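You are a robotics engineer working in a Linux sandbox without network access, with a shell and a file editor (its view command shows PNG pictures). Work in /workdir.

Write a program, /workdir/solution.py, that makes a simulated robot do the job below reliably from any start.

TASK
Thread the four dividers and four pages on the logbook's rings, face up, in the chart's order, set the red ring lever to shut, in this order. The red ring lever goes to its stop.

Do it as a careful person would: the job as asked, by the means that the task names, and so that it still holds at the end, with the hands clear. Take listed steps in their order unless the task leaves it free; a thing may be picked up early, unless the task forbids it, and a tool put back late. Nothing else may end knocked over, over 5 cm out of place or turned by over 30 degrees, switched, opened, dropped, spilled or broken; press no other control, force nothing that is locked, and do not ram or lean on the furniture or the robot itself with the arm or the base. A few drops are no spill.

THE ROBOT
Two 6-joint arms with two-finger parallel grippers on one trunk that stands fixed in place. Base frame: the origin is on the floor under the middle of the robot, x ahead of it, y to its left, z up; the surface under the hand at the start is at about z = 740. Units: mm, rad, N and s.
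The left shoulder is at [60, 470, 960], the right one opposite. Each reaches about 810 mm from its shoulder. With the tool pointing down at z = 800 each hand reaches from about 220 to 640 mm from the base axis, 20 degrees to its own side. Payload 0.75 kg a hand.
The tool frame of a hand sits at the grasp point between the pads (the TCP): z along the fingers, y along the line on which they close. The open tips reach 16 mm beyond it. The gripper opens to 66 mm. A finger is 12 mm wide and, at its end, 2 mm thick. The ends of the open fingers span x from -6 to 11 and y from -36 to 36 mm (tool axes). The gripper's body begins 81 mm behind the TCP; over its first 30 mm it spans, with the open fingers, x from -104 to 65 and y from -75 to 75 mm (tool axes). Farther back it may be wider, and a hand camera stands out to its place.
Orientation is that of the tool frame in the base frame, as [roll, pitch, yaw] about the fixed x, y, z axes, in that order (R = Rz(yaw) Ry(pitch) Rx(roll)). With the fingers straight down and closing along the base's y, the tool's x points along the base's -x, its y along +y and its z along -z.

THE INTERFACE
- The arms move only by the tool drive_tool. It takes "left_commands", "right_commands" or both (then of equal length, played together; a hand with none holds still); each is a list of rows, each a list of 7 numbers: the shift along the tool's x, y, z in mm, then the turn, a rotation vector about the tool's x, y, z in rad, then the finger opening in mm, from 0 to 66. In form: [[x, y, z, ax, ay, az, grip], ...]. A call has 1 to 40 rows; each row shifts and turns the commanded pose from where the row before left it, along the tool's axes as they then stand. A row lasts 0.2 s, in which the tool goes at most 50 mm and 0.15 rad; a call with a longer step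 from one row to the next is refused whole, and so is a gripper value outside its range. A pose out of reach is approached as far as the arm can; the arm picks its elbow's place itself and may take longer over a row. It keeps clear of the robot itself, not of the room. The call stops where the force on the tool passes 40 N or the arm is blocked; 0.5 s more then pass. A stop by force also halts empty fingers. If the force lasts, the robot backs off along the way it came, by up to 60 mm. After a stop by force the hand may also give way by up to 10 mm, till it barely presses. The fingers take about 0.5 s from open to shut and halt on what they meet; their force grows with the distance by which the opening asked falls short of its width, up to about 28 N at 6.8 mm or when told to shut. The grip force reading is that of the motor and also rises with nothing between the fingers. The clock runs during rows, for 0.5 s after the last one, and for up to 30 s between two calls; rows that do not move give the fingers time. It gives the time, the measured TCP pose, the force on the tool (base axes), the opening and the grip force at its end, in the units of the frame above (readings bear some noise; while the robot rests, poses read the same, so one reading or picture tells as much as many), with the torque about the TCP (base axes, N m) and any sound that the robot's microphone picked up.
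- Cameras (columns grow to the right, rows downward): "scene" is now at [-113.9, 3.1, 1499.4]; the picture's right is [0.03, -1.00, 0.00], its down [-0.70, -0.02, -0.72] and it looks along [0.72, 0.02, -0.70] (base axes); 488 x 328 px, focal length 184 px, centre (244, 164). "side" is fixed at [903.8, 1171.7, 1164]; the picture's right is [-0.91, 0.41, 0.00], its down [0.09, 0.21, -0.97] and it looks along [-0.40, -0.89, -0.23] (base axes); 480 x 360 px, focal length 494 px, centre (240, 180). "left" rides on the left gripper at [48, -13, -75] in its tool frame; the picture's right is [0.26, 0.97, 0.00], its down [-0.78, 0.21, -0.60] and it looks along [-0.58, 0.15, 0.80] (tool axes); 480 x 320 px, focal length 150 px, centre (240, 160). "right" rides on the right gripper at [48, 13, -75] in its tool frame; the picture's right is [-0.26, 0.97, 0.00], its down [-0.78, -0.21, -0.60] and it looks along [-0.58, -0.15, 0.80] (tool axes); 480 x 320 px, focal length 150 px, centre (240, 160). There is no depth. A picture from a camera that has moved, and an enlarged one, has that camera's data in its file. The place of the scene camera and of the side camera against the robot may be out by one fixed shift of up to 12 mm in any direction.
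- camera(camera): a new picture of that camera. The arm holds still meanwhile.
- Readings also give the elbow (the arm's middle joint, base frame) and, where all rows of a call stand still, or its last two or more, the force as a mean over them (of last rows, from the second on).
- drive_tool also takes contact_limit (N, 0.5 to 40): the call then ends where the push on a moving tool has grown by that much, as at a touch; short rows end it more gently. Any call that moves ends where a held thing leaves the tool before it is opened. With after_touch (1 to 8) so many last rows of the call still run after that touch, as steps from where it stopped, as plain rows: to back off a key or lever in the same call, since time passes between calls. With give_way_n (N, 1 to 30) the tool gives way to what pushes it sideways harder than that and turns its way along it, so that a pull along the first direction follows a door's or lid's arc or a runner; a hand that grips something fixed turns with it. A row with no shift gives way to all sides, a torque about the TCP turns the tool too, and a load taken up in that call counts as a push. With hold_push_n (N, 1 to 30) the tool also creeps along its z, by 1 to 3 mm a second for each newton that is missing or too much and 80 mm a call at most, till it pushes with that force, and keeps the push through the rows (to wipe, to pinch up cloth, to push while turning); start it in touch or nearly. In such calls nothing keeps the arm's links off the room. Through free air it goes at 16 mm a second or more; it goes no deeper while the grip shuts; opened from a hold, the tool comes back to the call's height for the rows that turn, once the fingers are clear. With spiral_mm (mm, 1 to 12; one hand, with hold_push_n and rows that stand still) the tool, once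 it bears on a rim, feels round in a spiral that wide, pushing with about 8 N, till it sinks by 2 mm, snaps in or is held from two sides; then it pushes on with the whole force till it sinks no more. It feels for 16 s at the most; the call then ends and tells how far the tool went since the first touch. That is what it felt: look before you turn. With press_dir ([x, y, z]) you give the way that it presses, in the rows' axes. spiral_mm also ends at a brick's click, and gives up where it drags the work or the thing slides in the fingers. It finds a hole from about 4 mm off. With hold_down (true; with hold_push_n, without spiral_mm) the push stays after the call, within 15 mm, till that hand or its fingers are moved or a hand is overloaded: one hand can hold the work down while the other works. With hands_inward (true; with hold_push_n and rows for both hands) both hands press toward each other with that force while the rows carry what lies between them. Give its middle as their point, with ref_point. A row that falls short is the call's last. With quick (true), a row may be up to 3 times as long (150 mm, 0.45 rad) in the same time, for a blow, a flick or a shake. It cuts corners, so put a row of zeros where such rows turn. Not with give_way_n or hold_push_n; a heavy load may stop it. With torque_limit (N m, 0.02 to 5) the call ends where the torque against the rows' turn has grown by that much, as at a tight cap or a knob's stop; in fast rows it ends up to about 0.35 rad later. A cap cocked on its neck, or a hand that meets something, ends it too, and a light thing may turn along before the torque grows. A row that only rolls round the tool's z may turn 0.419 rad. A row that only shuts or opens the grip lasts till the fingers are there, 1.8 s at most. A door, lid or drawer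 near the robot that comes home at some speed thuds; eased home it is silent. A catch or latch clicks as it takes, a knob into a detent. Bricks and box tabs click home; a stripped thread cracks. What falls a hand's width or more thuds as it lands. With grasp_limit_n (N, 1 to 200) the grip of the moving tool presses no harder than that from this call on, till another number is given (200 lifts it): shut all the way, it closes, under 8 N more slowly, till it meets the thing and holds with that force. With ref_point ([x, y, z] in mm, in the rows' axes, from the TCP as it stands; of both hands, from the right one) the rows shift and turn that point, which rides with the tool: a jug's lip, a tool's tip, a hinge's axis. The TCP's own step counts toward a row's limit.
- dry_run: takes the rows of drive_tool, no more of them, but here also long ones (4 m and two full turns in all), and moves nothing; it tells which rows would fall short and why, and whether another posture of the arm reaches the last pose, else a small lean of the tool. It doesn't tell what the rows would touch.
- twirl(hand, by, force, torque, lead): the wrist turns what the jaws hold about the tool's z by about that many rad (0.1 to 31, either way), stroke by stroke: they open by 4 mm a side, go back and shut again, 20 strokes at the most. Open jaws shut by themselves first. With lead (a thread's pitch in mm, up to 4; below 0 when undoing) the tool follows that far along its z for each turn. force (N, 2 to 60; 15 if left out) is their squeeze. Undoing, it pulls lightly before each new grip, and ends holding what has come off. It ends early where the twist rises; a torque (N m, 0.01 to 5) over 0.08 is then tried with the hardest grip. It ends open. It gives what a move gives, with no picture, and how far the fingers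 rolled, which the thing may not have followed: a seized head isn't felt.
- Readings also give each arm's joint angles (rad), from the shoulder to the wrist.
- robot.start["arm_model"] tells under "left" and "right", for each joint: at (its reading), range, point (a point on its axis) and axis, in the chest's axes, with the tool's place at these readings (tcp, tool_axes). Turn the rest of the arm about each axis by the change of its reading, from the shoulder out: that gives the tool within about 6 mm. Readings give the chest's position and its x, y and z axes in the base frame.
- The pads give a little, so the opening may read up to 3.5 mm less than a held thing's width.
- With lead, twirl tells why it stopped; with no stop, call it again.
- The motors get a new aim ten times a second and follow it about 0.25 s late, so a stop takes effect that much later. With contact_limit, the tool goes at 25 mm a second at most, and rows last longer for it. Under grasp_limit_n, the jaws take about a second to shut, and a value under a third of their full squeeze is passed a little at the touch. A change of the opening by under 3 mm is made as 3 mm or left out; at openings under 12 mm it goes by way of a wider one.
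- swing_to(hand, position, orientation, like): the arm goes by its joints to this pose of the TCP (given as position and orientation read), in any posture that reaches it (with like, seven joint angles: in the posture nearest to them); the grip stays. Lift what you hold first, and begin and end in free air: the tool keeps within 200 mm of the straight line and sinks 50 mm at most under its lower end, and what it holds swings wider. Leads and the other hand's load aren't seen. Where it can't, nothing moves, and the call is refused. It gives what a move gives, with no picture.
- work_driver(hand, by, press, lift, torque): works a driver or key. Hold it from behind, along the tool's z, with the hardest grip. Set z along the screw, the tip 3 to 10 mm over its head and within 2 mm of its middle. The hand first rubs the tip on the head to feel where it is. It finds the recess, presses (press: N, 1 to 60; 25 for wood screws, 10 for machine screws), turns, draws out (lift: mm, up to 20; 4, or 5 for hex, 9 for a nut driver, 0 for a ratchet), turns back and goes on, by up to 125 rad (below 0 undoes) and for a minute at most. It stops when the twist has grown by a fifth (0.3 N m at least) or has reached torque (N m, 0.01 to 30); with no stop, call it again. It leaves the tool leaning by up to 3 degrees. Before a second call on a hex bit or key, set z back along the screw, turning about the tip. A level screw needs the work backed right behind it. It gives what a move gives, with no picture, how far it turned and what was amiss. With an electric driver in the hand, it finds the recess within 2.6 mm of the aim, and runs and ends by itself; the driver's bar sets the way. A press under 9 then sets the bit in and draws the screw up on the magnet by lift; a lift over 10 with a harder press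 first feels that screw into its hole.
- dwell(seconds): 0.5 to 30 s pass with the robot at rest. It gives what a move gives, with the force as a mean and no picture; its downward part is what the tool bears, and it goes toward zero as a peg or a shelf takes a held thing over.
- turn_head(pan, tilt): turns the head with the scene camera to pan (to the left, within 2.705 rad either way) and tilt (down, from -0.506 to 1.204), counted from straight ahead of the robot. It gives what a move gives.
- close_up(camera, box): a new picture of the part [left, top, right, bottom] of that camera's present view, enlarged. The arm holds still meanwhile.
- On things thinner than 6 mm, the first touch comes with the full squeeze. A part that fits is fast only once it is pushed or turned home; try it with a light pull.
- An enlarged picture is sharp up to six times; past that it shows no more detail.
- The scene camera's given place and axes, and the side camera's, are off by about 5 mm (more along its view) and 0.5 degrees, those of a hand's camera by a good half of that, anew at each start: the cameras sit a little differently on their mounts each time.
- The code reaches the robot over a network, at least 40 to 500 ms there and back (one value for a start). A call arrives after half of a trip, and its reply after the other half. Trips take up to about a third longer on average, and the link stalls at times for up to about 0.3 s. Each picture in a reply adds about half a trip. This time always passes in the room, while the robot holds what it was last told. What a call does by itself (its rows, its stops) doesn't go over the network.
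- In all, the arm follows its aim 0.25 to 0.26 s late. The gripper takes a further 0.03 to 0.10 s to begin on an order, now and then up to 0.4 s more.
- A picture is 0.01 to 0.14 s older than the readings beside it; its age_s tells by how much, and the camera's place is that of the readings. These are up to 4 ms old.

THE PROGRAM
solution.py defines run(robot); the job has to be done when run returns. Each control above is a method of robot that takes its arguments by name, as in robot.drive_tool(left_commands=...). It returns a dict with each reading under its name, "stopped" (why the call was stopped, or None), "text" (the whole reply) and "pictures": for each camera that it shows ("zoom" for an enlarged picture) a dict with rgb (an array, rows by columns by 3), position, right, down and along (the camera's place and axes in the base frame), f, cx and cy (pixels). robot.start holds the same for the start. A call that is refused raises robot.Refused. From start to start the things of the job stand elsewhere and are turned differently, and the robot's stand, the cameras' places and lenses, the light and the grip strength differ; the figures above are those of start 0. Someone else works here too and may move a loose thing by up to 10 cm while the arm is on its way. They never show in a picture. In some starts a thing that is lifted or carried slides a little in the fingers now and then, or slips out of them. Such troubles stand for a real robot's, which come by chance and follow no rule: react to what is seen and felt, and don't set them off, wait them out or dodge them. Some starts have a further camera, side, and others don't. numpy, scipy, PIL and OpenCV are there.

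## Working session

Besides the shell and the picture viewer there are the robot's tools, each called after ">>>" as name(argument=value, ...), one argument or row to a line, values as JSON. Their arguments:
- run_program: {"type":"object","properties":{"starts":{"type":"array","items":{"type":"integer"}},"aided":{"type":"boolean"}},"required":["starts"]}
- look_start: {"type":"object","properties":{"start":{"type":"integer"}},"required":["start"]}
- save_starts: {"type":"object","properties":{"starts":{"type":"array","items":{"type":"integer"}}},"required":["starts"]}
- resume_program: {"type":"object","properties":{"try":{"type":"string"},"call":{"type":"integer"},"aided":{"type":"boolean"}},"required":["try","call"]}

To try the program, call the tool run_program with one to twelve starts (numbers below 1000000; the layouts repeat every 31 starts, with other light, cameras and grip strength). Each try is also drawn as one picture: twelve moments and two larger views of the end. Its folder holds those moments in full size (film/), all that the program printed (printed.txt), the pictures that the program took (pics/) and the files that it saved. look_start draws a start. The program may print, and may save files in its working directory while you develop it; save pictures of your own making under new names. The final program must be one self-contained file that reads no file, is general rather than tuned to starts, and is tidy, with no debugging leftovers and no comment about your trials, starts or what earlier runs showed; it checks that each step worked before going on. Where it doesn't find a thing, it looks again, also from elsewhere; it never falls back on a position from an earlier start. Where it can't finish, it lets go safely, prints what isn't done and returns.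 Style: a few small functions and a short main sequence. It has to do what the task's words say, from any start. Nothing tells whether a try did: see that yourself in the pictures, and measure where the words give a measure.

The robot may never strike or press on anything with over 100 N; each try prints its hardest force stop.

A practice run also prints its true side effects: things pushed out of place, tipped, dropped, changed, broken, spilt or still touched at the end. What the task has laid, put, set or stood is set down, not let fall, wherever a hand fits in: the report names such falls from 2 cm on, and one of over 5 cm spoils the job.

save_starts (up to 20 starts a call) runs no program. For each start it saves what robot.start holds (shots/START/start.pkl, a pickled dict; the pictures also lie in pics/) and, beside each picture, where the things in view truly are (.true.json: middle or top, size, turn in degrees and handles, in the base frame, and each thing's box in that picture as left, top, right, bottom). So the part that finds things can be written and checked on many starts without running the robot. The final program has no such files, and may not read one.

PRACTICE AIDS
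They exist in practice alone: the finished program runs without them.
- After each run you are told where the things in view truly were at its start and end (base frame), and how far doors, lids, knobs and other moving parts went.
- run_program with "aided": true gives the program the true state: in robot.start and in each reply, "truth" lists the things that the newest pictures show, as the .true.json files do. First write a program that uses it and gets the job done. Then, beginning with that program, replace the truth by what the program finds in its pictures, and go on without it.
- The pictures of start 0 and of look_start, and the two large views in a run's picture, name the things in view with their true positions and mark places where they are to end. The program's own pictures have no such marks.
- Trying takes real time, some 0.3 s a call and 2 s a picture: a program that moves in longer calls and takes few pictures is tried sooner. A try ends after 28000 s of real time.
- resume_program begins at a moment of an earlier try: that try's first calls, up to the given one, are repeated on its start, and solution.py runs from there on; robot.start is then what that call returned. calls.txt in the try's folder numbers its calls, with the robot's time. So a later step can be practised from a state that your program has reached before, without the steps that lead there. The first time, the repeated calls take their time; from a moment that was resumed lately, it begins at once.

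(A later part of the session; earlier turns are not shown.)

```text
truly, at the end (base frame, mm): blue divider middle [456.0, -84.0, 744.0], turned -99.0 degrees; shut down page middle [454.0, -79.0, 745.0], its own corners [[379.0, -14.0, 745.0], [359.0, -120.0, 745.0], [527.0, -152.0, 745.0], [547.0, -45.0, 745.0]], 100% lying open; green divider middle [457.0, -84.0, 746.0], turned -98.0 degrees; cameras page middle [453.0, -79.0, 747.0], its own corners [[378.0, -14.0, 747.0], [359.0, -120.0, 747.0], [527.0, -151.0, 747.0], [546.0, -45.0, 747.0]], 100% lying open; yellow divider middle [454.0, -83.0, 748.0], turned -99.0 degrees; batteries page middle [456.0, -79.0, 749.0], its own corners [[380.0, -17.0, 749.0], [363.0, -123.0, 749.0], [532.0, -150.0, 749.0], [549.0, -43.0, 749.0]], 100% lying open; red divider middle [457.0, -84.0, 750.0], turned -99.0 degrees; start up page middle [456.0, -80.0, 751.0], its own corners [[378.0, -18.0, 751.0], [363.0, -125.0, 750.0], [532.0, -150.0, 750.0], [548.0, -43.0, 751.0]], 100% lying open; logbook binder middle [457.0, -71.0, 756.0], turned -98.0 degrees; red ring lever middle [389.0, 4.0, 761.0], turned to -0.0 degrees (shut 0.0, open 45.0)
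truly, parts that move: red ring lever turns from 0 (shut) to 45 (open) degrees: 45 at the start, -0 to 45 on the way, -0 at the end; logbook ring bow turns from 0 (shut) to 45 (open) degrees: 45 at the start, -0 to 45 on the way, -0 at the end; logbook front cover turns from 90 (shut) to 0 (open) degrees: -0 at the start, -0 to 1.8 on the way, -0 at the end; logbook spine turns from 90 (shut) to 0 (open) degrees: -0 at the start, -2.4 to -0 on the way, -0 at the end; hole punch lever turns from 0 (shut) to 16 (open) degrees: -0 at the start, -0 to -0 on the way, -0 at the end
All eight sheets are on the rings, and the rings are shut.

start 39850: the program ran to its end; ended at 943 s after 590 calls; force stops 0; side effects: none; picture: runs/059_start39850/film.png
truly, at the start (base frame, mm): blue divider middle [506.0, 236.0, 786.0], turned -88.0 degrees; shut down page middle [330.0, -304.0, 762.0], its own corners [[244.0, -254.0, 761.0], [244.0, -362.0, 762.0], [415.0, -362.0, 762.0], [415.0, -254.0, 762.0]], 100% lying open; green divider middle [519.0, -444.0, 786.0], turned -89.0 degrees; cameras page middle [330.0, 386.0, 762.0], its own corners [[245.0, 436.0, 761.0], [245.0, 328.0, 761.0], [416.0, 328.0, 762.0], [416.0, 436.0, 762.0]], 100% lying open; yellow divider middle [491.0, 409.0, 786.0], turned -81.0 degrees; batteries page middle [330.0, -438.0, 762.0], its own corners [[244.0, -388.0, 761.0], [244.0, -496.0, 761.0], [415.0, -496.0, 762.0], [415.0, -388.0, 762.0]], 100% lying open; red divider middle [518.0, -300.0, 786.0], turned -90.0 degrees; start up page middle [330.0, 252.0, 762.0], its own corners [[245.0, 302.0, 761.0], [245.0, 194.0, 761.0], [416.0, 194.0, 762.0], [416.0, 302.0, 762.0]], 100% lying open; logbook binder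 middle [455.0, -124.0, 756.0], turned -93.0 degrees; red ring lever middle [371.0, -56.0, 751.0], turned to 45.0 degrees (shut 0.0, open 45.0); logbook ring bow middle [458.0, -47.0, 774.0], turned to 45.0 degrees (shut 0.0, open 45.0); logbook front cover middle [464.0, 81.0, 741.0], turned to -0.0 degrees (shut 90.0, open 0.0); logbook spine middle [459.0, -21.0, 741.0], turned to -0.0 degrees (shut 90.0, open 0.0); filing chart middle [737.0, -12.0, 873.0], turned -90.0 degrees
truly, at the end (base frame, mm): blue divider middle [457.0, -139.0, 744.0], turned -92.0 degrees; shut down page middle [453.0, -134.0, 745.0], its own corners [[372.0, -78.0, 745.0], [364.0, -186.0, 745.0], [534.0, -199.0, 745.0], [542.0, -91.0, 745.0]], 100% lying open; green divider middle [454.0, -139.0, 746.0], turned -93.0 degrees; cameras page middle [453.0, -134.0, 747.0], its own corners [[371.0, -79.0, 747.0], [364.0, -187.0, 747.0], [535.0, -197.0, 747.0], [541.0, -90.0, 747.0]], 100% lying open; yellow divider middle [454.0, -137.0, 748.0], turned -91.0 degrees; batteries page middle [453.0, -135.0, 749.0], its own corners [[372.0, -78.0, 749.0], [364.0, -185.0, 748.0], [534.0, -199.0, 748.0], [542.0, -91.0, 749.0]], 100% lying open; red divider middle [454.0, -139.0, 750.0], turned -92.0 degrees; start up page middle [453.0, -134.0, 751.0], its own corners [[372.0, -79.0, 751.0], [364.0, -187.0, 751.0], [535.0, -198.0, 751.0], [542.0, -90.0, 750.0]], 100% lying open; logbook binder middle [455.0, -126.0, 756.0], turned -92.0 degrees; red ring lever middle [379.0, -59.0, 761.0], turned to -0.0 degrees (shut 0.0, open 45.0); box file middle [755.0, -550.0, 920.0], turned -90.0 degrees
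truly, parts that move: red ring lever turns from 0 (shut) to 45 (open) degrees: 45 at the start, -0 to 45 on the way, -0 at the end; logbook ring bow turns from 0 (shut) to 45 (open) degrees: 45 at the start, -0 to 45 on the way, -0 at the end; logbook front cover turns from 90 (shut) to 0 (open) degrees: -0 at the start, -0 to 2 on the way, -0 at the end; logbook spine turns from 90 (shut) to 0 (open) degrees: -0 at the start, -2.7 to -0 on the way, -0 at the end; hole punch lever turns from 0 (shut) to 16 (open) degrees: -0 at the start, -0 to -0 on the way, -0 at the end
A step was broken off, because it is not to be seen in the fingers
All eight sheets are on the rings, and the rings are shut.

start 218101: the program ran to its end; ended at 917 s after 582 calls; force stops 0; side effects: none; picture: runs/059_start218101/film.png
truly, at the start (base frame, mm): blue divider middle [553.0, 269.0, 786.0], turned -97.0 degrees; shut down page middle [380.0, -254.0, 762.0], its own corners [[294.0, -204.0, 761.0], [294.0, -312.0, 762.0], [465.0, -312.0, 762.0], [465.0, -204.0, 762.0]], 100% lying open; green divider middle [547.0, -413.0, 786.0], turned -90.0 degrees; cameras page middle [380.0, 436.0, 762.0], its own corners [[295.0, 486.0, 761.0], [295.0, 378.0, 761.0], [466.0, 378.0, 762.0], [466.0, 486.0, 762.0]], 100% lying open; yellow divider middle [545.0, 444.0, 786.0], turned -85.0 degrees; batteries page middle [380.0, -388.0, 762.0], its own corners [[294.0, -338.0, 761.0], [294.0, -446.0, 761.0], [465.0, -446.0, 762.0], [465.0, -338.0, 762.0]], 100% lying open; red divider middle [568.0, -250.0, 786.0], turned -90.0 degrees; start up page middle [380.0, 302.0, 762.0], its own corners [[295.0, 352.0, 761.0], [295.0, 244.0, 761.0], [466.0, 244.0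, 762.0], [466.0, 352.0, 762.0]], 100% lying open; logbook binder middle [516.0, -63.0, 756.0], turned -89.0 degrees; red ring lever middle [429.0, 0.0, 751.0], turned to 45.0 degrees (shut 0.0, open 45.0); logbook ring bow middle [515.0, 14.0, 774.0], turned to 45.0 degrees (shut 0.0, open 45.0); logbook front cover middle [514.0, 142.0, 741.0], turned to -0.0 degrees (shut 90.0, open 0.0); logbook spine middle [515.0, 40.0, 741.0], turned to -0.0 degrees (shut 90.0, open 0.0); filing chart middle [769.0, -56.0, 873.0], turned -91.0 degrees
truly, at the end (base frame, mm): blue divider middle [512.0, -74.0, 744.0], turned -92.0 degrees; shut down page middle [512.0, -70.0, 745.0], its own corners [[428.0, -18.0, 745.0], [425.0, -126.0, 745.0], [596.0, -130.0, 745.0], [599.0, -22.0, 745.0]], 100% lying open; green divider middle [511.0, -73.0, 746.0], turned -92.0 degrees; cameras page middle [512.0, -69.0, 747.0], its own corners [[428.0, -16.0, 747.0], [425.0, -124.0, 747.0], [596.0, -130.0, 747.0], [599.0, -22.0, 747.0]], 100% lying open; yellow divider middle [513.0, -73.0, 748.0], turned -91.0 degrees; batteries page middle [513.0, -69.0, 749.0], its own corners [[428.0, -18.0, 749.0], [426.0, -126.0, 749.0], [597.0, -128.0, 749.0], [599.0, -20.0, 749.0]], 100% lying open; red divider middle [512.0, -75.0, 750.0], turned -90.0 degrees; start up page middle [514.0, -68.0, 751.0], its own corners [[428.0, -19.0, 751.0], [430.0, -127.0, 750.0], [601.0, -125.0, 750.0], [599.0, -17.0, 751.0]], 100% lying open; logbook binder middle [514.0, -61.0, 756.0], turned -90.0 degrees; red ring lever middle [435.0, 2.0, 761.0], turned to -0.0 degrees (shut 0.0, open 45.0)
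truly, parts that move: red ring lever turns from 0 (shut) to 45 (open) degrees: 45 at the start, -0 to 45 on the way, -0 at the end; logbook ring bow turns from 0 (shut) to 45 (open) degrees: 45 at the start, -0 to 45 on the way, -0 at the end; logbook front cover turns from 90 (shut) to 0 (open) degrees: -0 at the start, -0.1 to 2.2 on the way, -0 at the end; logbook spine turns from 90 (shut) to 0 (open) degrees: -0 at the start, -3 to -0 on the way, -0 at the end; hole punch lever turns from 0 (shut) to 16 (open) degrees: -0 at the start, -0 to -0 on the way, -0 at the end
All eight sheets are on the rings, and the rings are shut.

start 604518: the program ran to its end; ended at 1050 s after 612 calls; force stops 0; side effects: none; picture: runs/059_start604518/film.png
truly, at the start (base frame, mm): blue divider middle [562.0, 288.0, 786.0], turned -90.0 degrees; shut down page middle [380.0, -254.0, 762.0], its own corners [[294.0, -204.0, 761.0], [294.0, -312.0, 762.0], [465.0, -312.0, 762.0], [465.0, -204.0, 762.0]], 100% lying open; green divider middle [561.0, -400.0, 786.0], turned -91.0 degrees; cameras page middle [380.0, 436.0, 762.0], its own corners [[295.0, 486.0, 761.0], [295.0, 378.0, 761.0], [466.0, 378.0, 762.0], [466.0, 486.0, 762.0]], 100% lying open; yellow divider middle [553.0, 440.0, 786.0], turned -89.0 degrees; batteries page middle [380.0, -388.0, 762.0], its own corners [[294.0, -338.0, 761.0], [294.0, -446.0, 761.0], [465.0, -446.0, 762.0], [465.0, -338.0, 762.0]], 100% lying open; red divider middle [568.0, -250.0, 786.0], turned -90.0 degrees; start up page middle [380.0, 302.0, 762.0], its own corners [[295.0, 352.0, 761.0], [295.0, 244.0, 761.0], [466.0, 244.0, 762.0], [466.0, 352.0, 762.0]], 100% lying open; logbook binder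 middle [503.0, -70.0, 756.0], turned -79.0 degrees; red ring lever middle [406.0, -24.0, 751.0], turned to 45.0 degrees (shut 0.0, open 45.0); logbook front cover middle [464.0, 132.0, 741.0], turned to -0.0 degrees (shut 90.0, open 0.0); logbook ring bow middle [488.0, 6.0, 774.0], turned to 45.0 degrees (shut 0.0, open 45.0); logbook spine middle [484.0, 31.0, 741.0], turned to -0.0 degrees (shut 90.0, open 0.0)
truly, at the end (base frame, mm): blue divider middle [500.0, -80.0, 744.0], turned -82.0 degrees; shut down page middle [498.0, -76.0, 745.0], its own corners [[407.0, -39.0, 745.0], [422.0, -145.0, 747.0], [591.0, -122.0, 745.0], [576.0, -15.0, 745.0]], 100% lying open; green divider middle [500.0, -80.0, 746.0], turned -82.0 degrees; cameras page middle [498.0, -77.0, 747.0], its own corners [[407.0, -39.0, 747.0], [422.0, -146.0, 747.0], [591.0, -122.0, 747.0], [576.0, -15.0, 747.0]], 100% lying open; yellow divider middle [498.0, -80.0, 748.0], turned -81.0 degrees; batteries page middle [499.0, -77.0, 749.0], its own corners [[406.0, -41.0, 749.0], [424.0, -148.0, 749.0], [592.0, -120.0, 749.0], [575.0, -13.0, 749.0]], 100% lying open; red divider middle [501.0, -81.0, 750.0], turned -80.0 degrees; start up page middle [498.0, -77.0, 751.0], its own corners [[406.0, -40.0, 751.0], [422.0, -147.0, 751.0], [591.0, -121.0, 750.0], [575.0, -14.0, 751.0]], 100% lying open; logbook binder middle [498.0, -68.0, 756.0], turned -80.0 degrees; red ring lever middle [410.0, -19.0, 761.0], turned to -0.0 degrees (shut 0.0, open 45.0)
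truly, parts that move: red ring lever turns from 0 (shut) to 45 (open) degrees: 45 at the start, -0 to 45 on the way, -0 at the end; logbook front cover turns from 90 (shut) to 0 (open) degrees: -0 at the start, -0 to 0.8 on the way, -0 at the end; logbook ring bow turns from 0 (shut) to 45 (open) degrees: 45 at the start, -0 to 45 on the way, -0 at the end; logbook spine turns from 90 (shut) to 0 (open) degrees: -0 at the start, -1 to -0 on the way, -0 at the end; hole punch lever turns from 0 (shut) to 16 (open) degrees: -0 at the start, -0 to -0 on the way, -0 at the end
All eight sheets are on the rings, and the rings are shut.

start 800471: the program ran to its end; ended at 987 s after 572 calls; force stops 0; side effects: none; picture: runs/059_start800471/film.png
truly, at the start (base frame, mm): blue divider middle [572.0, 174.0, 786.0], turned -90.0 degrees; shut down page middle [380.0, -354.0, 762.0], its own corners [[295.0, -304.0, 761.0], [294.0, -412.0, 762.0], [465.0, -412.0, 762.0], [465.0, -304.0, 762.0]], 100% lying open; green divider middle [546.0, -517.0, 786.0], turned -97.0 degrees; cameras page middle [380.0, 336.0, 762.0], its own corners [[295.0, 386.0, 761.0], [295.0, 278.0, 761.0], [465.0, 278.0, 762.0], [465.0, 386.0, 762.0]], 100% lying open; yellow divider middle [549.0, 345.0, 786.0], turned -96.0 degrees; batteries page middle [380.0, -488.0, 762.0], its own corners [[295.0, -438.0, 761.0], [295.0, -546.0, 761.0], [465.0, -546.0, 762.0], [465.0, -438.0, 762.0]], 100% lying open; red divider middle [568.0, -350.0, 786.0], turned -90.0 degrees; start up page middle [380.0, 202.0, 762.0], its own corners [[295.0, 252.0, 761.0], [295.0, 144.0, 761.0], [465.0, 144.0, 762.0], [465.0, 252.0, 762.0]], 100% lying open; logbook binder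 middle [439.0, -184.0, 756.0], turned -94.0 degrees; red ring lever middle [357.0, -114.0, 751.0], turned to 45.0 degrees (shut 0.0, open 45.0); logbook front cover middle [455.0, 20.0, 741.0], turned to -0.0 degrees (shut 90.0, open 0.0); logbook ring bow middle [445.0, -108.0, 774.0], turned to 45.0 degrees (shut 0.0, open 45.0); logbook spine middle [447.0, -82.0, 741.0], turned to -0.0 degrees (shut 90.0, open 0.0)
truly, at the end (base frame, mm): blue divider middle [437.0, -193.0, 744.0], turned -95.0 degrees; shut down page middle [439.0, -188.0, 745.0], its own corners [[356.0, -134.0, 745.0], [351.0, -242.0, 745.0], [522.0, -250.0, 745.0], [527.0, -142.0, 745.0]], 100% lying open; green divider middle [436.0, -193.0, 746.0], turned -96.0 degrees; cameras page middle [438.0, -187.0, 747.0], its own corners [[356.0, -131.0, 747.0], [349.0, -239.0, 747.0], [519.0, -251.0, 747.0], [527.0, -143.0, 747.0]], 100% lying open; yellow divider middle [438.0, -194.0, 748.0], turned -94.0 degrees; batteries page middle [438.0, -188.0, 749.0], its own corners [[356.0, -134.0, 749.0], [350.0, -241.0, 749.0], [521.0, -250.0, 749.0], [526.0, -143.0, 749.0]], 100% lying open; red divider middle [436.0, -194.0, 750.0], turned -95.0 degrees; start up page middle [438.0, -188.0, 751.0], its own corners [[356.0, -132.0, 751.0], [348.0, -239.0, 751.0], [518.0, -253.0, 750.0], [527.0, -145.0, 751.0]], 100% lying open; logbook binder middle [438.0, -181.0, 756.0], turned -94.0 degrees; red ring lever middle [365.0, -111.0, 761.0], turned to -0.0 degrees (shut 0.0, open 45.0); logbook ring bow middle [442.0, -128.0, 775.0], turned to -0.0 degrees (shut 0.0, open 45.0)
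truly, parts that move: red ring lever turns from 0 (shut) to 45 (open) degrees: 45 at the start, -0 to 45 on the way, -0 at the end; logbook front cover turns from 90 (shut) to 0 (open) degrees: -0 at the start, -0 to 0.3 on the way, -0 at the end; logbook ring bow turns from 0 (shut) to 45 (open) degrees: 45 at the start, -0 to 45 on the way, -0 at the end; logbook spine turns from 90 (shut) to 0 (open) degrees: -0 at the start, -0.5 to -0 on the way, -0 at the end; hole punch lever turns from 0 (shut) to 16 (open) degrees: -0 at the start, -0 to -0 on the way, -0 at the end
All eight sheets are on the rings, and the rings are shut.

start 611838: the program ran to its end; ended at 860 s after 553 calls; force stops 0; side effects: none; picture: runs/059_start611838/film.png
truly, at the start (base frame, mm): blue divider middle [565.0, 267.0, 786.0], turned -92.0 degrees; shut down page middle [380.0, -254.0, 762.0], its own corners [[294.0, -204.0, 761.0], [294.0, -312.0, 762.0], [465.0, -312.0, 762.0], [465.0, -204.0, 762.0]], 100% lying open; green divider middle [548.0, -413.0, 786.0], turned -88.0 degrees; cameras page middle [380.0, 436.0, 762.0], its own corners [[295.0, 486.0, 761.0], [295.0, 378.0, 761.0], [466.0, 378.0, 762.0], [466.0, 486.0, 762.0]], 100% lying open; yellow divider middle [549.0, 445.0, 786.0], turned -98.0 degrees; batteries page middle [380.0, -388.0, 762.0], its own corners [[294.0, -338.0, 761.0], [294.0, -446.0, 761.0], [465.0, -446.0, 762.0], [465.0, -338.0, 762.0]], 100% lying open; red divider middle [545.0, -245.0, 786.0], turned -92.0 degrees; start up page middle [380.0, 302.0, 762.0], its own corners [[295.0, 352.0, 761.0], [295.0, 244.0, 761.0], [466.0, 244.0, 762.0], [466.0, 352.0, 762.0]], 100% lying open; logbook binder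 middle [509.0, -64.0, 756.0], turned -85.0 degrees; red ring lever middle [418.0, -7.0, 751.0], turned to 45.0 degrees (shut 0.0, open 45.0); logbook ring bow middle [503.0, 13.0, 774.0], turned to 45.0 degrees (shut 0.0, open 45.0); logbook spine middle [501.0, 39.0, 741.0], turned to -0.0 degrees (shut 90.0, open 0.0); logbook front cover middle [493.0, 141.0, 741.0], turned to -0.0 degrees (shut 90.0, open 0.0)
truly, at the end (base frame, mm): blue divider middle [552.0, -112.0, 746.0], turned -96.0 degrees; shut down page middle [555.0, -111.0, 746.0], its own corners [[474.0, -55.0, 748.0], [466.0, -162.0, 751.0], [635.0, -175.0, 747.0], [644.0, -68.0, 743.0]], 100% lying open; green divider middle [555.0, -110.0, 758.0], turned -95.0 degrees; cameras page middle [559.0, -100.0, 764.0], its own corners [[474.0, -53.0, 762.0], [482.0, -160.0, 752.0], [644.0, -127.0, 743.0], [641.0, -60.0, 775.0]], 89% lying open; yellow divider middle [557.0, -97.0, 797.0], turned -96.0 degrees; batteries page middle [556.0, -95.0, 797.0], its own corners [[474.0, -53.0, 762.0], [467.0, -136.0, 830.0], [638.0, -145.0, 833.0], [642.0, -64.0, 766.0]], 86% lying open; red divider middle [558.0, -94.0, 813.0], turned -92.0 degrees; start up page middle [558.0, -90.0, 805.0], its own corners [[477.0, -46.0, 771.0], [468.0, -126.0, 842.0], [636.0, -146.0, 836.0], [645.0, -58.0, 774.0]], 85% lying open; logbook binder middle [556.0, -101.0, 756.0], turned -95.0 degrees; red ring lever middle [483.0, -31.0, 761.0], turned to 0.8 degrees (shut 0.0, open 45.0)
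truly, parts that move: red ring lever turns from 0 (shut) to 45 (open) degrees: 45 at the start, 0.6 to 45 on the way, 0.8 at the end; logbook ring bow turns from 0 (shut) to 45 (open) degrees: 45 at the start, 0.6 to 45 on the way, 2.1 at the end; logbook spine turns from 90 (shut) to 0 (open) degrees: -0 at the start, -3 to -0 on the way, -3 at the end; logbook front cover turns from 90 (shut) to 0 (open) degrees: -0 at the start, -3 to 0.4 on the way, -3 at the end; hole punch lever turns from 0 (shut) to 16 (open) degrees: -0 at the start, -0 to -0 on the way, -0 at the end
All eight sheets are on the rings, and the rings are shut.
```

```bash
cd /workdir && ls runs | tail -30 && wc -l src/*.py solution.py && cat src/e_job.py
```

```text
056_start1099
056_start1104
056_start1106
056_start1111
056_start551752
057_start101713
057_start102600
057_start130573
057_start259917
057_start342321
057_start371671
057_start38964
057_start392749
057_start590589
057_start662171
057_start828926
057_start932514
058_start259917
059_start122423
059_start180017
059_start190223
059_start218101
059_start263722
059_start39850
059_start450963
059_start604518
059_start611838
059_start757716
059_start800471
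059_start89413
   249 src/a_base.py
   191 src/b_arm.py
   301 src/c_see.py
    42 src/d_room.py
   395 src/e_job.py
  1151 solution.py
  2329 total

# ---------------------------------------------------------------- the job

HANGING = frame((360, 24, 935), turn([0, np.pi / 2, 0]))  # hung upright, even a page stays flat
RELEASE = 30  # the opening at which a sheet is let go
# The holes' way onto the posts, as (to the left, up) from their tips. A page is hooked on
# and drawn back a little, because it would buckle if it were pushed.
STROKE = {"divider": [(0, 6), (0, -13)], "page": [(3.7, 2.6), (-3, -3.7), (-4.5, -16)]}
PIVOT = np.array([-71, 32, 3.4])  # of the lever, in the binder's frame


def raised(pose, height):
    return frame((0, 0, height)) @ pose


def backed(pose, distance):
    return pose @ frame((0, 0, -distance))


def side_grip(arm, kind, x, depth, z=0, heading=90, pitch=0, roll=0):
    """A grip on the edge of a sheet that faces this arm, in the sheet's frame."""
    if arm.side == "left":
        return tool_at((x, LEFT_EDGE[kind] - depth, z), -heading, pitch, 180 - roll)
    return tool_at((x, depth - 98, z), heading, pitch, roll)


def park(arm):
    arm.opening = 66
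    arm.swing(tool_at((330, 470 * arm.sign, 1030), 0, 90, -90))


class Job:
    def __init__(self, robot):
        self.left, self.right = Arm(robot, "left"), Arm(robot, "right")
        self.scene, self.failures = Scene(robot), (Trouble, robot.Refused)
        self.places, self.blocks, self.order, self.tried = self.scene.places, [], [], []
        self.sheet, self.pile = None, 0  # the sheet in hand, and how many are filed, each 1 mm high

    def look_around(self):
        """Find everything, and read the order off the chart."""
        for arm in (self.left, self.right):
            arm.jaws(0)
            arm.empty_width = arm.width
            debug("empty", arm.width)
            park(arm)
        self.scene.survey()
        self.blocks = [box for colour in COLOURS for box in rack_boxes(self.places["page", colour])]
        self.order = self.scene.read_chart()

    def obstacles(self, but=None):
        """What a hand has to keep clear of; the overhanging edge of a page gives a little."""
        lying = [sheet_box(kind, raised(pose, -4 * (kind == "page")))
                 for (kind, colour), pose in self.places.items() if (kind, colour) not in (BINDER, but)]
        return FURNITURE + self.blocks + lying

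    def choose_grip(self, arm, thing):
        """The pinch on the sheet's overhanging corner that leaves most room, and its opening."""
        kind, sheet = thing[0], self.places[thing]
        corner = put(sheet @ side_grip(arm, kind, -85.5, 0), TIP)
        others = [box for box in self.obstacles(thing) if gap_to([corner], [box]) < 200]
        shapes = {opening: hand_points(arm.sign, opening) for opening in (26, 34, 42)}

        def rate(angles, inset, depth, sink, opening):
            grip = sheet @ side_grip(arm, kind, inset - 85.5, depth, -sink, *angles)
            fingers, body = (put(grip, points) for points in shapes[opening])
            room = min(9, 2 * gap_to(fingers, [sheet_box(kind, sheet)]), gap_to(fingers, others),
                       gap_to(np.r_[body, body - 25 * grip[:3, 2]], others) - 7)
            bite = (put(grip, TIP) - corner) @ grip[:3, 2]
            rating = room + .3 * inset + .7 * min(bite, 15 if kind == "page" else 13) + 8 * abs(grip[2, 1])
            return rating * (room > 2), angles, grip, opening

        details = list(product((8, 12), (12, 15, 18), (1, 4), shapes))
        choices = [max((rate(angles, *detail) for detail in details), key=itemgetter(0))
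                   for angles in product(range(30, 91, 12), range(36, 61, 8), (0, 15, 30))]
        choices.sort(key=lambda choice: 3 * self.tried.count((thing, choice[1])) - choice[0])
        for rating, angles, grip, opening in choices:
            astray = frame((-8, 0, -15)) @ grip
            if rating and arm.reaches(raised(backed(grip, 30), 70), backed(astray, 35), astray):
                debug("grip", thing, angles, opening, round(rating, 1))
                self.tried.append((thing, angles))
                return grip, opening
        raise Trouble("there is no room to take hold of it")

    def pick(self, thing):
        """Lift the sheet by a corner."""
        place = self.scene.locate(thing)
        arm = self.left if place[1, 3] > 0 else self.right
        grip, opening = self.choose_grip(arm, thing)
        arm.swing(raised(backed(grip, 30), 70))
        fix_hand(arm, self.scene)
        arm.opening = opening
        arm.go(raised(backed(grip, 30), 8))
        view = fix_hand(arm, self.scene)
        if not view or not lies_at(view, thing, place):
            raise Trouble("it is not where it was seen")
        for lower, back in ((5, 24), (4, 10), (0, 0)):  # the lower finger has to pass under the edge
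            arm.settle(grip @ frame((0, lower * arm.sign, -back)), 1.5)
        if span(arm.pose, grip) > 5:
            raise Trouble("the fingers do not get round its corner")
        pick_snap(self, arm, thing)  # debug
        if thing[0] == "page":  # lift the corner first, so that the slanting pinch does not crease it
            arm.jaws(8)
            pick_snap(self, arm, thing)  # debug
            arm.glide(raised(grip, 7) @ frame((0, -9 * arm.sign, 0)), pace=6)
            pick_snap(self, arm, thing)  # debug
        arm.jaws(0)
        pick_snap(self, arm, thing)  # debug
        if not arm.holds:
            raise Trouble("the fingers missed it")
        self.sheet = HeldSheet(thing, arm, self.places.pop(thing))
        arm.go(raised(grip, 40), frame((40, -30 * arm.sign, 1000 - place[2, 3])) @ grip, pace=20)

    def hand_over(self):
        """Pass the sheet to the other hand. That takes it near its foot, where there is most
        room beside the binder, but a page has to be threaded by the middle of its edge."""
        sheet, giver = self.sheet, self.sheet.arm
        taker = self.right if giver is self.left else self.left
        grip = side_grip(taker, sheet.thing[0], 0 if taker is self.right and sheet.thing[0] == "page" else -60, 20)
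        taker.opening = 56
        sheet.flatten()
        giver.swing(sheet.tool_for(HANGING))
        taker.swing(backed(HANGING @ grip, 65))
        fix_hand(giver, self.scene, sheet)
        fix_hand(taker, self.scene, sheet)
        sheet.locate(self.scene)
        if span(sheet.pose(), HANGING) > 30 and giver.reaches(sheet.tool_for(HANGING)):
            giver.go(sheet.tool_for(HANGING), pace=12)
            sheet.locate(self.scene)
        place = sheet.pose()
        taker.go(backed(place @ grip, 35), place @ grip, pace=15)
        taker.settle(place @ grip, 2, 2)
        taker.jaws(0)
        debug("width", giver.width, taker.width)
        if not taker.holds:
            raise Trouble("the other hand missed it")
        self.sheet = HeldSheet(sheet.thing, taker, place)
        giver.jaws(50)
        giver.go(backed(giver.pose, 60))

    def room_at(self, pose):
        """How far the open right hand would be from anything but the binder."""
        return gap_to(put(pose, np.concatenate(hand_points(self.right.sign, RELEASE))), self.obstacles())

    def first_clear(self, ways):
        """The first of these lists of poses that the right hand reaches with room to spare."""
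        for poses in ways:
            if all(self.room_at(pose) > 10 and self.right.is_near(pose) for pose in poses):
                debug("pitch", round(-np.degrees(np.arcsin(poses[0][2, 2]))))
                return poses
        raise Trouble("there is no room for the hand beside the binder")

    def watch_posts(self):
        """Put the left hand's camera where it sees the posts from the side, past its own fingers."""
        binder = self.places[BINDER]
        for distance, slope, heading in ((190, 45, 0), (200, 38, 15), (230, 33, 20), (270, 30, 25), (330, 28, 25)):
            eye = POSTS.mean(0) + distance * np.array([0, np.cos(np.radians(slope)), np.sin(np.radians(slope))])
            pose = binder @ tool_at(eye, heading - 90, slope + 10, -90) @ frame(TIP - self.left.mount[:3, 3])
            if self.left.reaches(pose):
                debug("watch", distance)
                self.left.opening = 66
                return self.left.swing(pose)
        raise Trouble("the left hand cannot get a view of the posts")

    def bring_to_posts(self):
        arm, sheet, binder = self.right, self.sheet, self.places[BINDER]
        above = binder @ tool_at((0, -5, 72), 90, 28, 0) @ frame(-sheet.drooping()[:3, 3])
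        arm.swing(raised(backed(above, 60), 40))
        self.watch_posts()
        if apart(binder, self.scene.locate(BINDER)) > 8:
            raise Trouble("the binder has been moved")
        fix_hand(self.left, self.scene, sheet)
        arm.go(above)
        sheet.held = sheet.drooping()
        fix_hand(arm, self.scene, sheet)

    def holes(self):
        """Where the sheet's holes are from the posts' tips, in the binder's axes."""
        holes = self.sheet.find_holes(self.scene, self.left)
        debug("holes", (put(inv(self.places[BINDER]), holes) - POSTS).ravel())
        return put(inv(self.places[BINDER]), holes) - POSTS

    def aligned(self, holes, spot, tilt=0):
        """The right hand's pose that brings these holes to a spot of the stroke."""
        binder, holes = self.places[BINDER], POSTS + holes
        turning = turn([-tilt, 0, 0]) @ swivel(holes[1] - holes[0], (1, 0, 0))
        move = frame(POSTS.mean(0) + (0, *spot), turning) @ frame(-holes.mean(0))
        return binder @ move @ inv(binder) @ self.right.pose

    def are_on(self, holes, depth):
        return self.sheet.seen_well and holes[:, 2].max() < -depth and abs(holes[:, :2]).max() < 3.8

    def stroke(self, first, *rest, depth):
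        """Line the holes up and put them over the posts. Tells whether both are on by that depth."""
        holes = self.holes()
        for _ in range(5):
            if (holes[:, 1:] < (-4, 2)).all(1).any():  # its edge is caught behind a post
                return False
            self.right.settle(self.aligned(holes, first), .8)
            holes = self.holes()
            if (abs(holes - (0, *first)) < (1.2, 1.3, 2)).all():
                break
        way = [self.aligned(holes, spot) for spot in rest]
        for _ in range(4):
            self.right.glide(*way)
            holes = self.holes()
            debug("HOLES", self.sheet.thing, _, holes.ravel(), round(rest[-1][1], 1))
            if self.are_on(holes, depth):
                return True
            way = [self.aligned(holes * (1, 1, 0), (-1, -2))]  # draws on a page that rests on the tips
            if self.sheet.thing[0] == "divider" or holes[:, 1].min() < -3.8 or self.room_at(*way) < 5:
                break
        return False

    def stays_on(self):
        """Loosen the pinch, so that the page springs back, and pinch it again if it has come off."""
        self.right.jaws(12)
        holes = self.holes()
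        debug("LOOSE", holes.ravel(), self.sheet.seen_well)
        if self.are_on(holes, 5):
            return True
        self.right.jaws(0)
        return False

    def thread(self):
        """Hold the sheet as flat as the room allows, and try the stroke from above."""
        sheet, kind, start = self.sheet, self.sheet.thing[0], self.right.pose
        first, *_, last = spots = STROKE[kind]
        for shortfall in (4, 5, 6, 8):
            holes, hanging_free = self.holes(), (sheet.held, sheet.bend)
            low, = self.first_clear([self.aligned(holes, last, tilt)] for tilt in np.arange(-.25, .3, .025))
            above = frame(self.places[BINDER][:3, 1:3] @ np.subtract(first, last)) @ raised(low, 12)
            self.right.go(raised(above, 20), pace=10)
            self.right.glide(above, pace=5)
            if kind == "divider":  # its stiff edge has to end just above the pile, so as not to drop on it
                depth = POSTS[0, 2] - self.pile - 1 + LEFT_EDGE[kind] * low[2, 2]
                if self.stroke(first, (0, -depth), depth=depth - shortfall):
                    return
            elif self.stroke(*spots, depth=4.5) and self.stays_on():
                return
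            self.right.glide(above, pace=5)
            self.right.go(start, pace=10)
            sheet.held, sheet.bend = hanging_free
        raise Trouble("its holes do not go onto the posts")

    def lay_down(self):
        """Let the threaded sheet's free edge down on the lower finger, and draw that out."""
        edge = -108 if self.sheet.thing == TAB_AT_FOOT else -98
        start, ends = (0, (0, -30, -60)) if self.sheet.thing[0] == "page" else (-60, (-60,))
        poses = self.first_clear(
            [raised(self.places[BINDER], self.pile) @ tool_at(tip, heading, pitch, 0) @ frame((0, RELEASE / 2, 0))
             for tip in (((start + x) / 2, edge + 13, z / 2 + 22), (x, edge + 5, z), (x, edge - 14, z))]
            for z, x, heading, pitch in product(range(13, 55, 5), ends, (90, 70, 50), range(30, 61, 3)))
        debug("lay", put(inv(self.places[BINDER]) @ poses[1], TIP - (0, RELEASE / 2, 0)) - (0, 0, self.pile))
        self.right.jaws(RELEASE)
        self.sheet = None
        self.right.glide(*poses, pace=7)
        self.right.go(raised(poses[-1], 50), raised(backed(poses[-1], 30), 110))

    def file(self, thing):
        if not self.sheet:
            self.pick(thing)
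        self.hand_over()
        if self.sheet.arm is self.left:
            self.hand_over()
        self.bring_to_posts()
        self.thread()
        self.lay_down()
        park(self.left)
        park(self.right)

    def is_filed(self, thing):
        if self.sheet:
            return False
        binder = self.scene.locate(BINDER)
        pose = self.scene.check(thing, raised(binder, self.pile + 1), 0)[0]  # a wavy page's edges fit badly
        return pose is not None and apart(pose, binder) < 7

    def lever_arc(self, binder):
        """An arm that can turn the lever up about its pivot, its way there and its poses in the turn.
        A binder that lies too far off for that is drawn a little nearer meanwhile."""
        for pull, pitch, arm in product((0, 40), range(60, 35, -4), (self.right, self.left)):
            grip = frame(-PIVOT) @ tool_at((-94.5, 32, 7.5), 0, pitch, -90)
            arc = [binder @ frame(PIVOT - (pull * share, 0, 0), turn([0, np.radians(44) * share, 0])) @ grip
                   for share in np.linspace(0, 1, 5)]
            way = [frame(binder[:3, :3] @ (-gap, 0, .6 * gap)) @ arc[0] for gap in (27, 17, 8, 0)]
            if arm.reaches(raised(arc[0], 70), way[0], arc[0], raised(arc[-1], -10), backed(arc[-1], 25)):
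                debug("lever pitch", pitch, arm.side, pull)
                return arm, way, arc
        raise Trouble("the lever is out of reach")

    def shut_rings(self):
        """Take the lever by its sides and turn it up."""
        binder = self.scene.locate(BINDER)
        arm, way, arc = self.lever_arc(binder)
        arm.opening = RELEASE
        arm.swing(raised(arc[0], 70))
        fix_hand(arm, self.scene)
        arm.go(raised(arc[0], 35))
        view = fix_hand(arm, self.scene)
        if not view or not lies_at(view, BINDER, binder):
            raise Trouble("the binder is not where it was seen")
        for pose in way:  # creep up on it, because the sheets' corners lie just beyond
            arm.settle(pose, 1.5, pace=2)
        arm.jaws(0)
        if arm.width < 10:
            raise Trouble("the fingers missed the lever")
        lever_snap(self, None)
        for pose in arc[1:]:
            arm.settle(pose, 1.5, 2)
            lever_snap(self, pose)
        arm.jaws(RELEASE)
        arm.glide(backed(arm.pose, 25), pace=6)
        arm.swing(raised(arc[0], 90))
        park(arm)

    def rings_are_shut(self):
        """The shut lever stands up, so there is no red where the open one's end lies."""
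        end = put(self.scene.locate(BINDER), grid((-98, -93, 3), (29, 35, 3), (11, 11, 1)))
        view = self.scene.view(end[0], 6)
        debug("red", sample(coloured(view, "red"), view.pixel(end)[None]).mean())
        return sample(coloured(view, "red"), view.pixel(end)[None]).mean() < .2

    def draw_back(self):
        """Get the hands clear after a step has failed; a sheet that is still held stays so."""
        if self.sheet and not self.sheet.arm.holds:
            self.sheet = None
        holder = self.sheet and self.sheet.arm
        for arm in sorted((self.left, self.right), key=lambda arm: arm is holder):
            arm.doubt += np.diag(arm.SPREAD / 8) ** 2
            with suppress(*self.failures):
                if arm is not holder and arm.opening == 0:
                    arm.jaws(RELEASE)
                clear = raised(arm.pose, 40) if arm is holder else backed(arm.pose, 40)
                arm.go(clear, raised(clear, max(0, 950 - clear[2, 3])), pace=15)
            with suppress(*self.failures):
                if arm is holder:
                    arm.swing(self.sheet.tool_for(HANGING))
                else:
                    park(arm)
                arm.anchor()

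    def free_spot(self):
        """A pose in which the held sheet's far edge just rests on the table, clear of everything else."""
        arm = self.sheet.arm
        self.sheet.flatten()
        hand, edges = np.concatenate(hand_points(arm.sign, RELEASE)), put(inv(arm.pose), self.sheet.outline())
        boxes = self.obstacles() + [rings_box(self.places[BINDER])]
        for pitch, x, y in product((15, 20, 25, 35, 45), (340, 410), range(-300, 251, 25)):
            spot = tool_at((x, y, 0), -90 * arm.sign, pitch, 90 + 90 * arm.sign)
            spot = raised(spot, TABLE + self.pile + 5 - put(spot, edges)[:, 2].min())
            room = min(gap_to(put(spot, edges), boxes), gap_to(put(spot, hand), boxes) - 15)
            if room > 2 and arm.reaches(raised(spot, 140), spot):
                return spot
        raise Trouble("there is no free spot")

    def put_aside(self):
        """Set down a sheet that cannot be filed."""
        with suppress(*self.failures):
            spot = self.free_spot()
            self.sheet.arm.swing(raised(spot, 140))
            self.sheet.arm.go(spot, pace=10)
            self.sheet = None
        self.draw_back()

    def give_up(self, trouble):
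        if self.sheet:
            self.put_aside()
        undone = [f"the {colour} {kind}" for kind, colour in (self.order or SHEETS)[self.pile:]]
        print(f"Stopped, because {trouble}. Not done:", ", ".join(undone + ["the ring lever."]))

    def achieve(self, action, done, tries=5):
        """Try the action till it is seen to be done."""
        for _ in range(tries):
            try:
                action()
            except self.failures as trouble:
                print("A step was broken off, because", trouble)
                debug("TROUBLE", trouble)
                self.draw_back()
            if done():
                return
        raise Trouble("a step failed again and again")


def run(robot):
    job = Job(robot)
    try:
        job.achieve(job.look_around, lambda: job.order)
        for thing in job.order:
            job.achieve(lambda: job.file(thing), lambda: job.is_filed(thing))
            job.pile += 1
        job.achieve(job.shut_rings, job.rings_are_shut)
        print("All eight sheets are on the rings, and the rings are shut.")
    except job.failures as trouble:
        job.give_up(trouble)
```

```bash
cd /workdir && ls runs/059_start611838 && cat runs/059_start611838/printed.txt && tail -60 runs/059_start611838/calls.txt | cut -c1-200
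```

```text
calls.txt
film
film.png
pics
printed.txt
solution.py
All eight sheets are on the rings, and the rings are shut.
494 766.0 s drive_tool
495 766.1 s close_up
496 766.3 s camera
497 767.9 s drive_tool
498 768.0 s camera
499 768.5 s close_up
500 768.6 s close_up
501 771.5 s drive_tool
502 773.7 s drive_tool
503 773.8 s close_up
504 773.9 s close_up
505 776.6 s drive_tool
506 778.0 s drive_tool
507 779.4 s drive_tool
508 779.4 s close_up
509 779.5 s close_up
510 783.6 s drive_tool
511 783.8 s close_up
512 783.9 s close_up
513 786.0 s drive_tool
514 786.1 s close_up
515 786.2 s close_up
516 788.6 s drive_tool
517 795.4 s drive_tool
518 797.0 s drive_tool
519 800.4 s drive_tool
520 803.3 s drive_tool
521 803.3 s close_up
522 803.6 s close_up
523 803.8 s close_up
524 805.0 s dry_run
525 809.4 s drive_tool
526 809.4 s camera
527 811.0 s drive_tool
528 811.1 s camera
529 816.6 s drive_tool
530 818.2 s drive_tool
531 820.6 s drive_tool
532 822.2 s drive_tool
533 824.6 s drive_tool
534 826.8 s drive_tool
535 828.0 s drive_tool
536 831.2 s drive_tool
537 832.6 s drive_tool
538 835.4 s drive_tool
539 836.8 s drive_tool
540 839.2 s drive_tool
541 840.6 s drive_tool
542 843.5 s drive_tool
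543 844.9 s drive_tool
544 846.5 s drive_tool
545 848.7 s drive_tool
546 850.9 s drive_tool
547 855.1 s drive_tool
548 855.2 s close_up
549 856.5 s turn_head
550 856.5 s close_up
551 857.6 s turn_head
552 860.0 s close_up
553 860.3 s close_up
```

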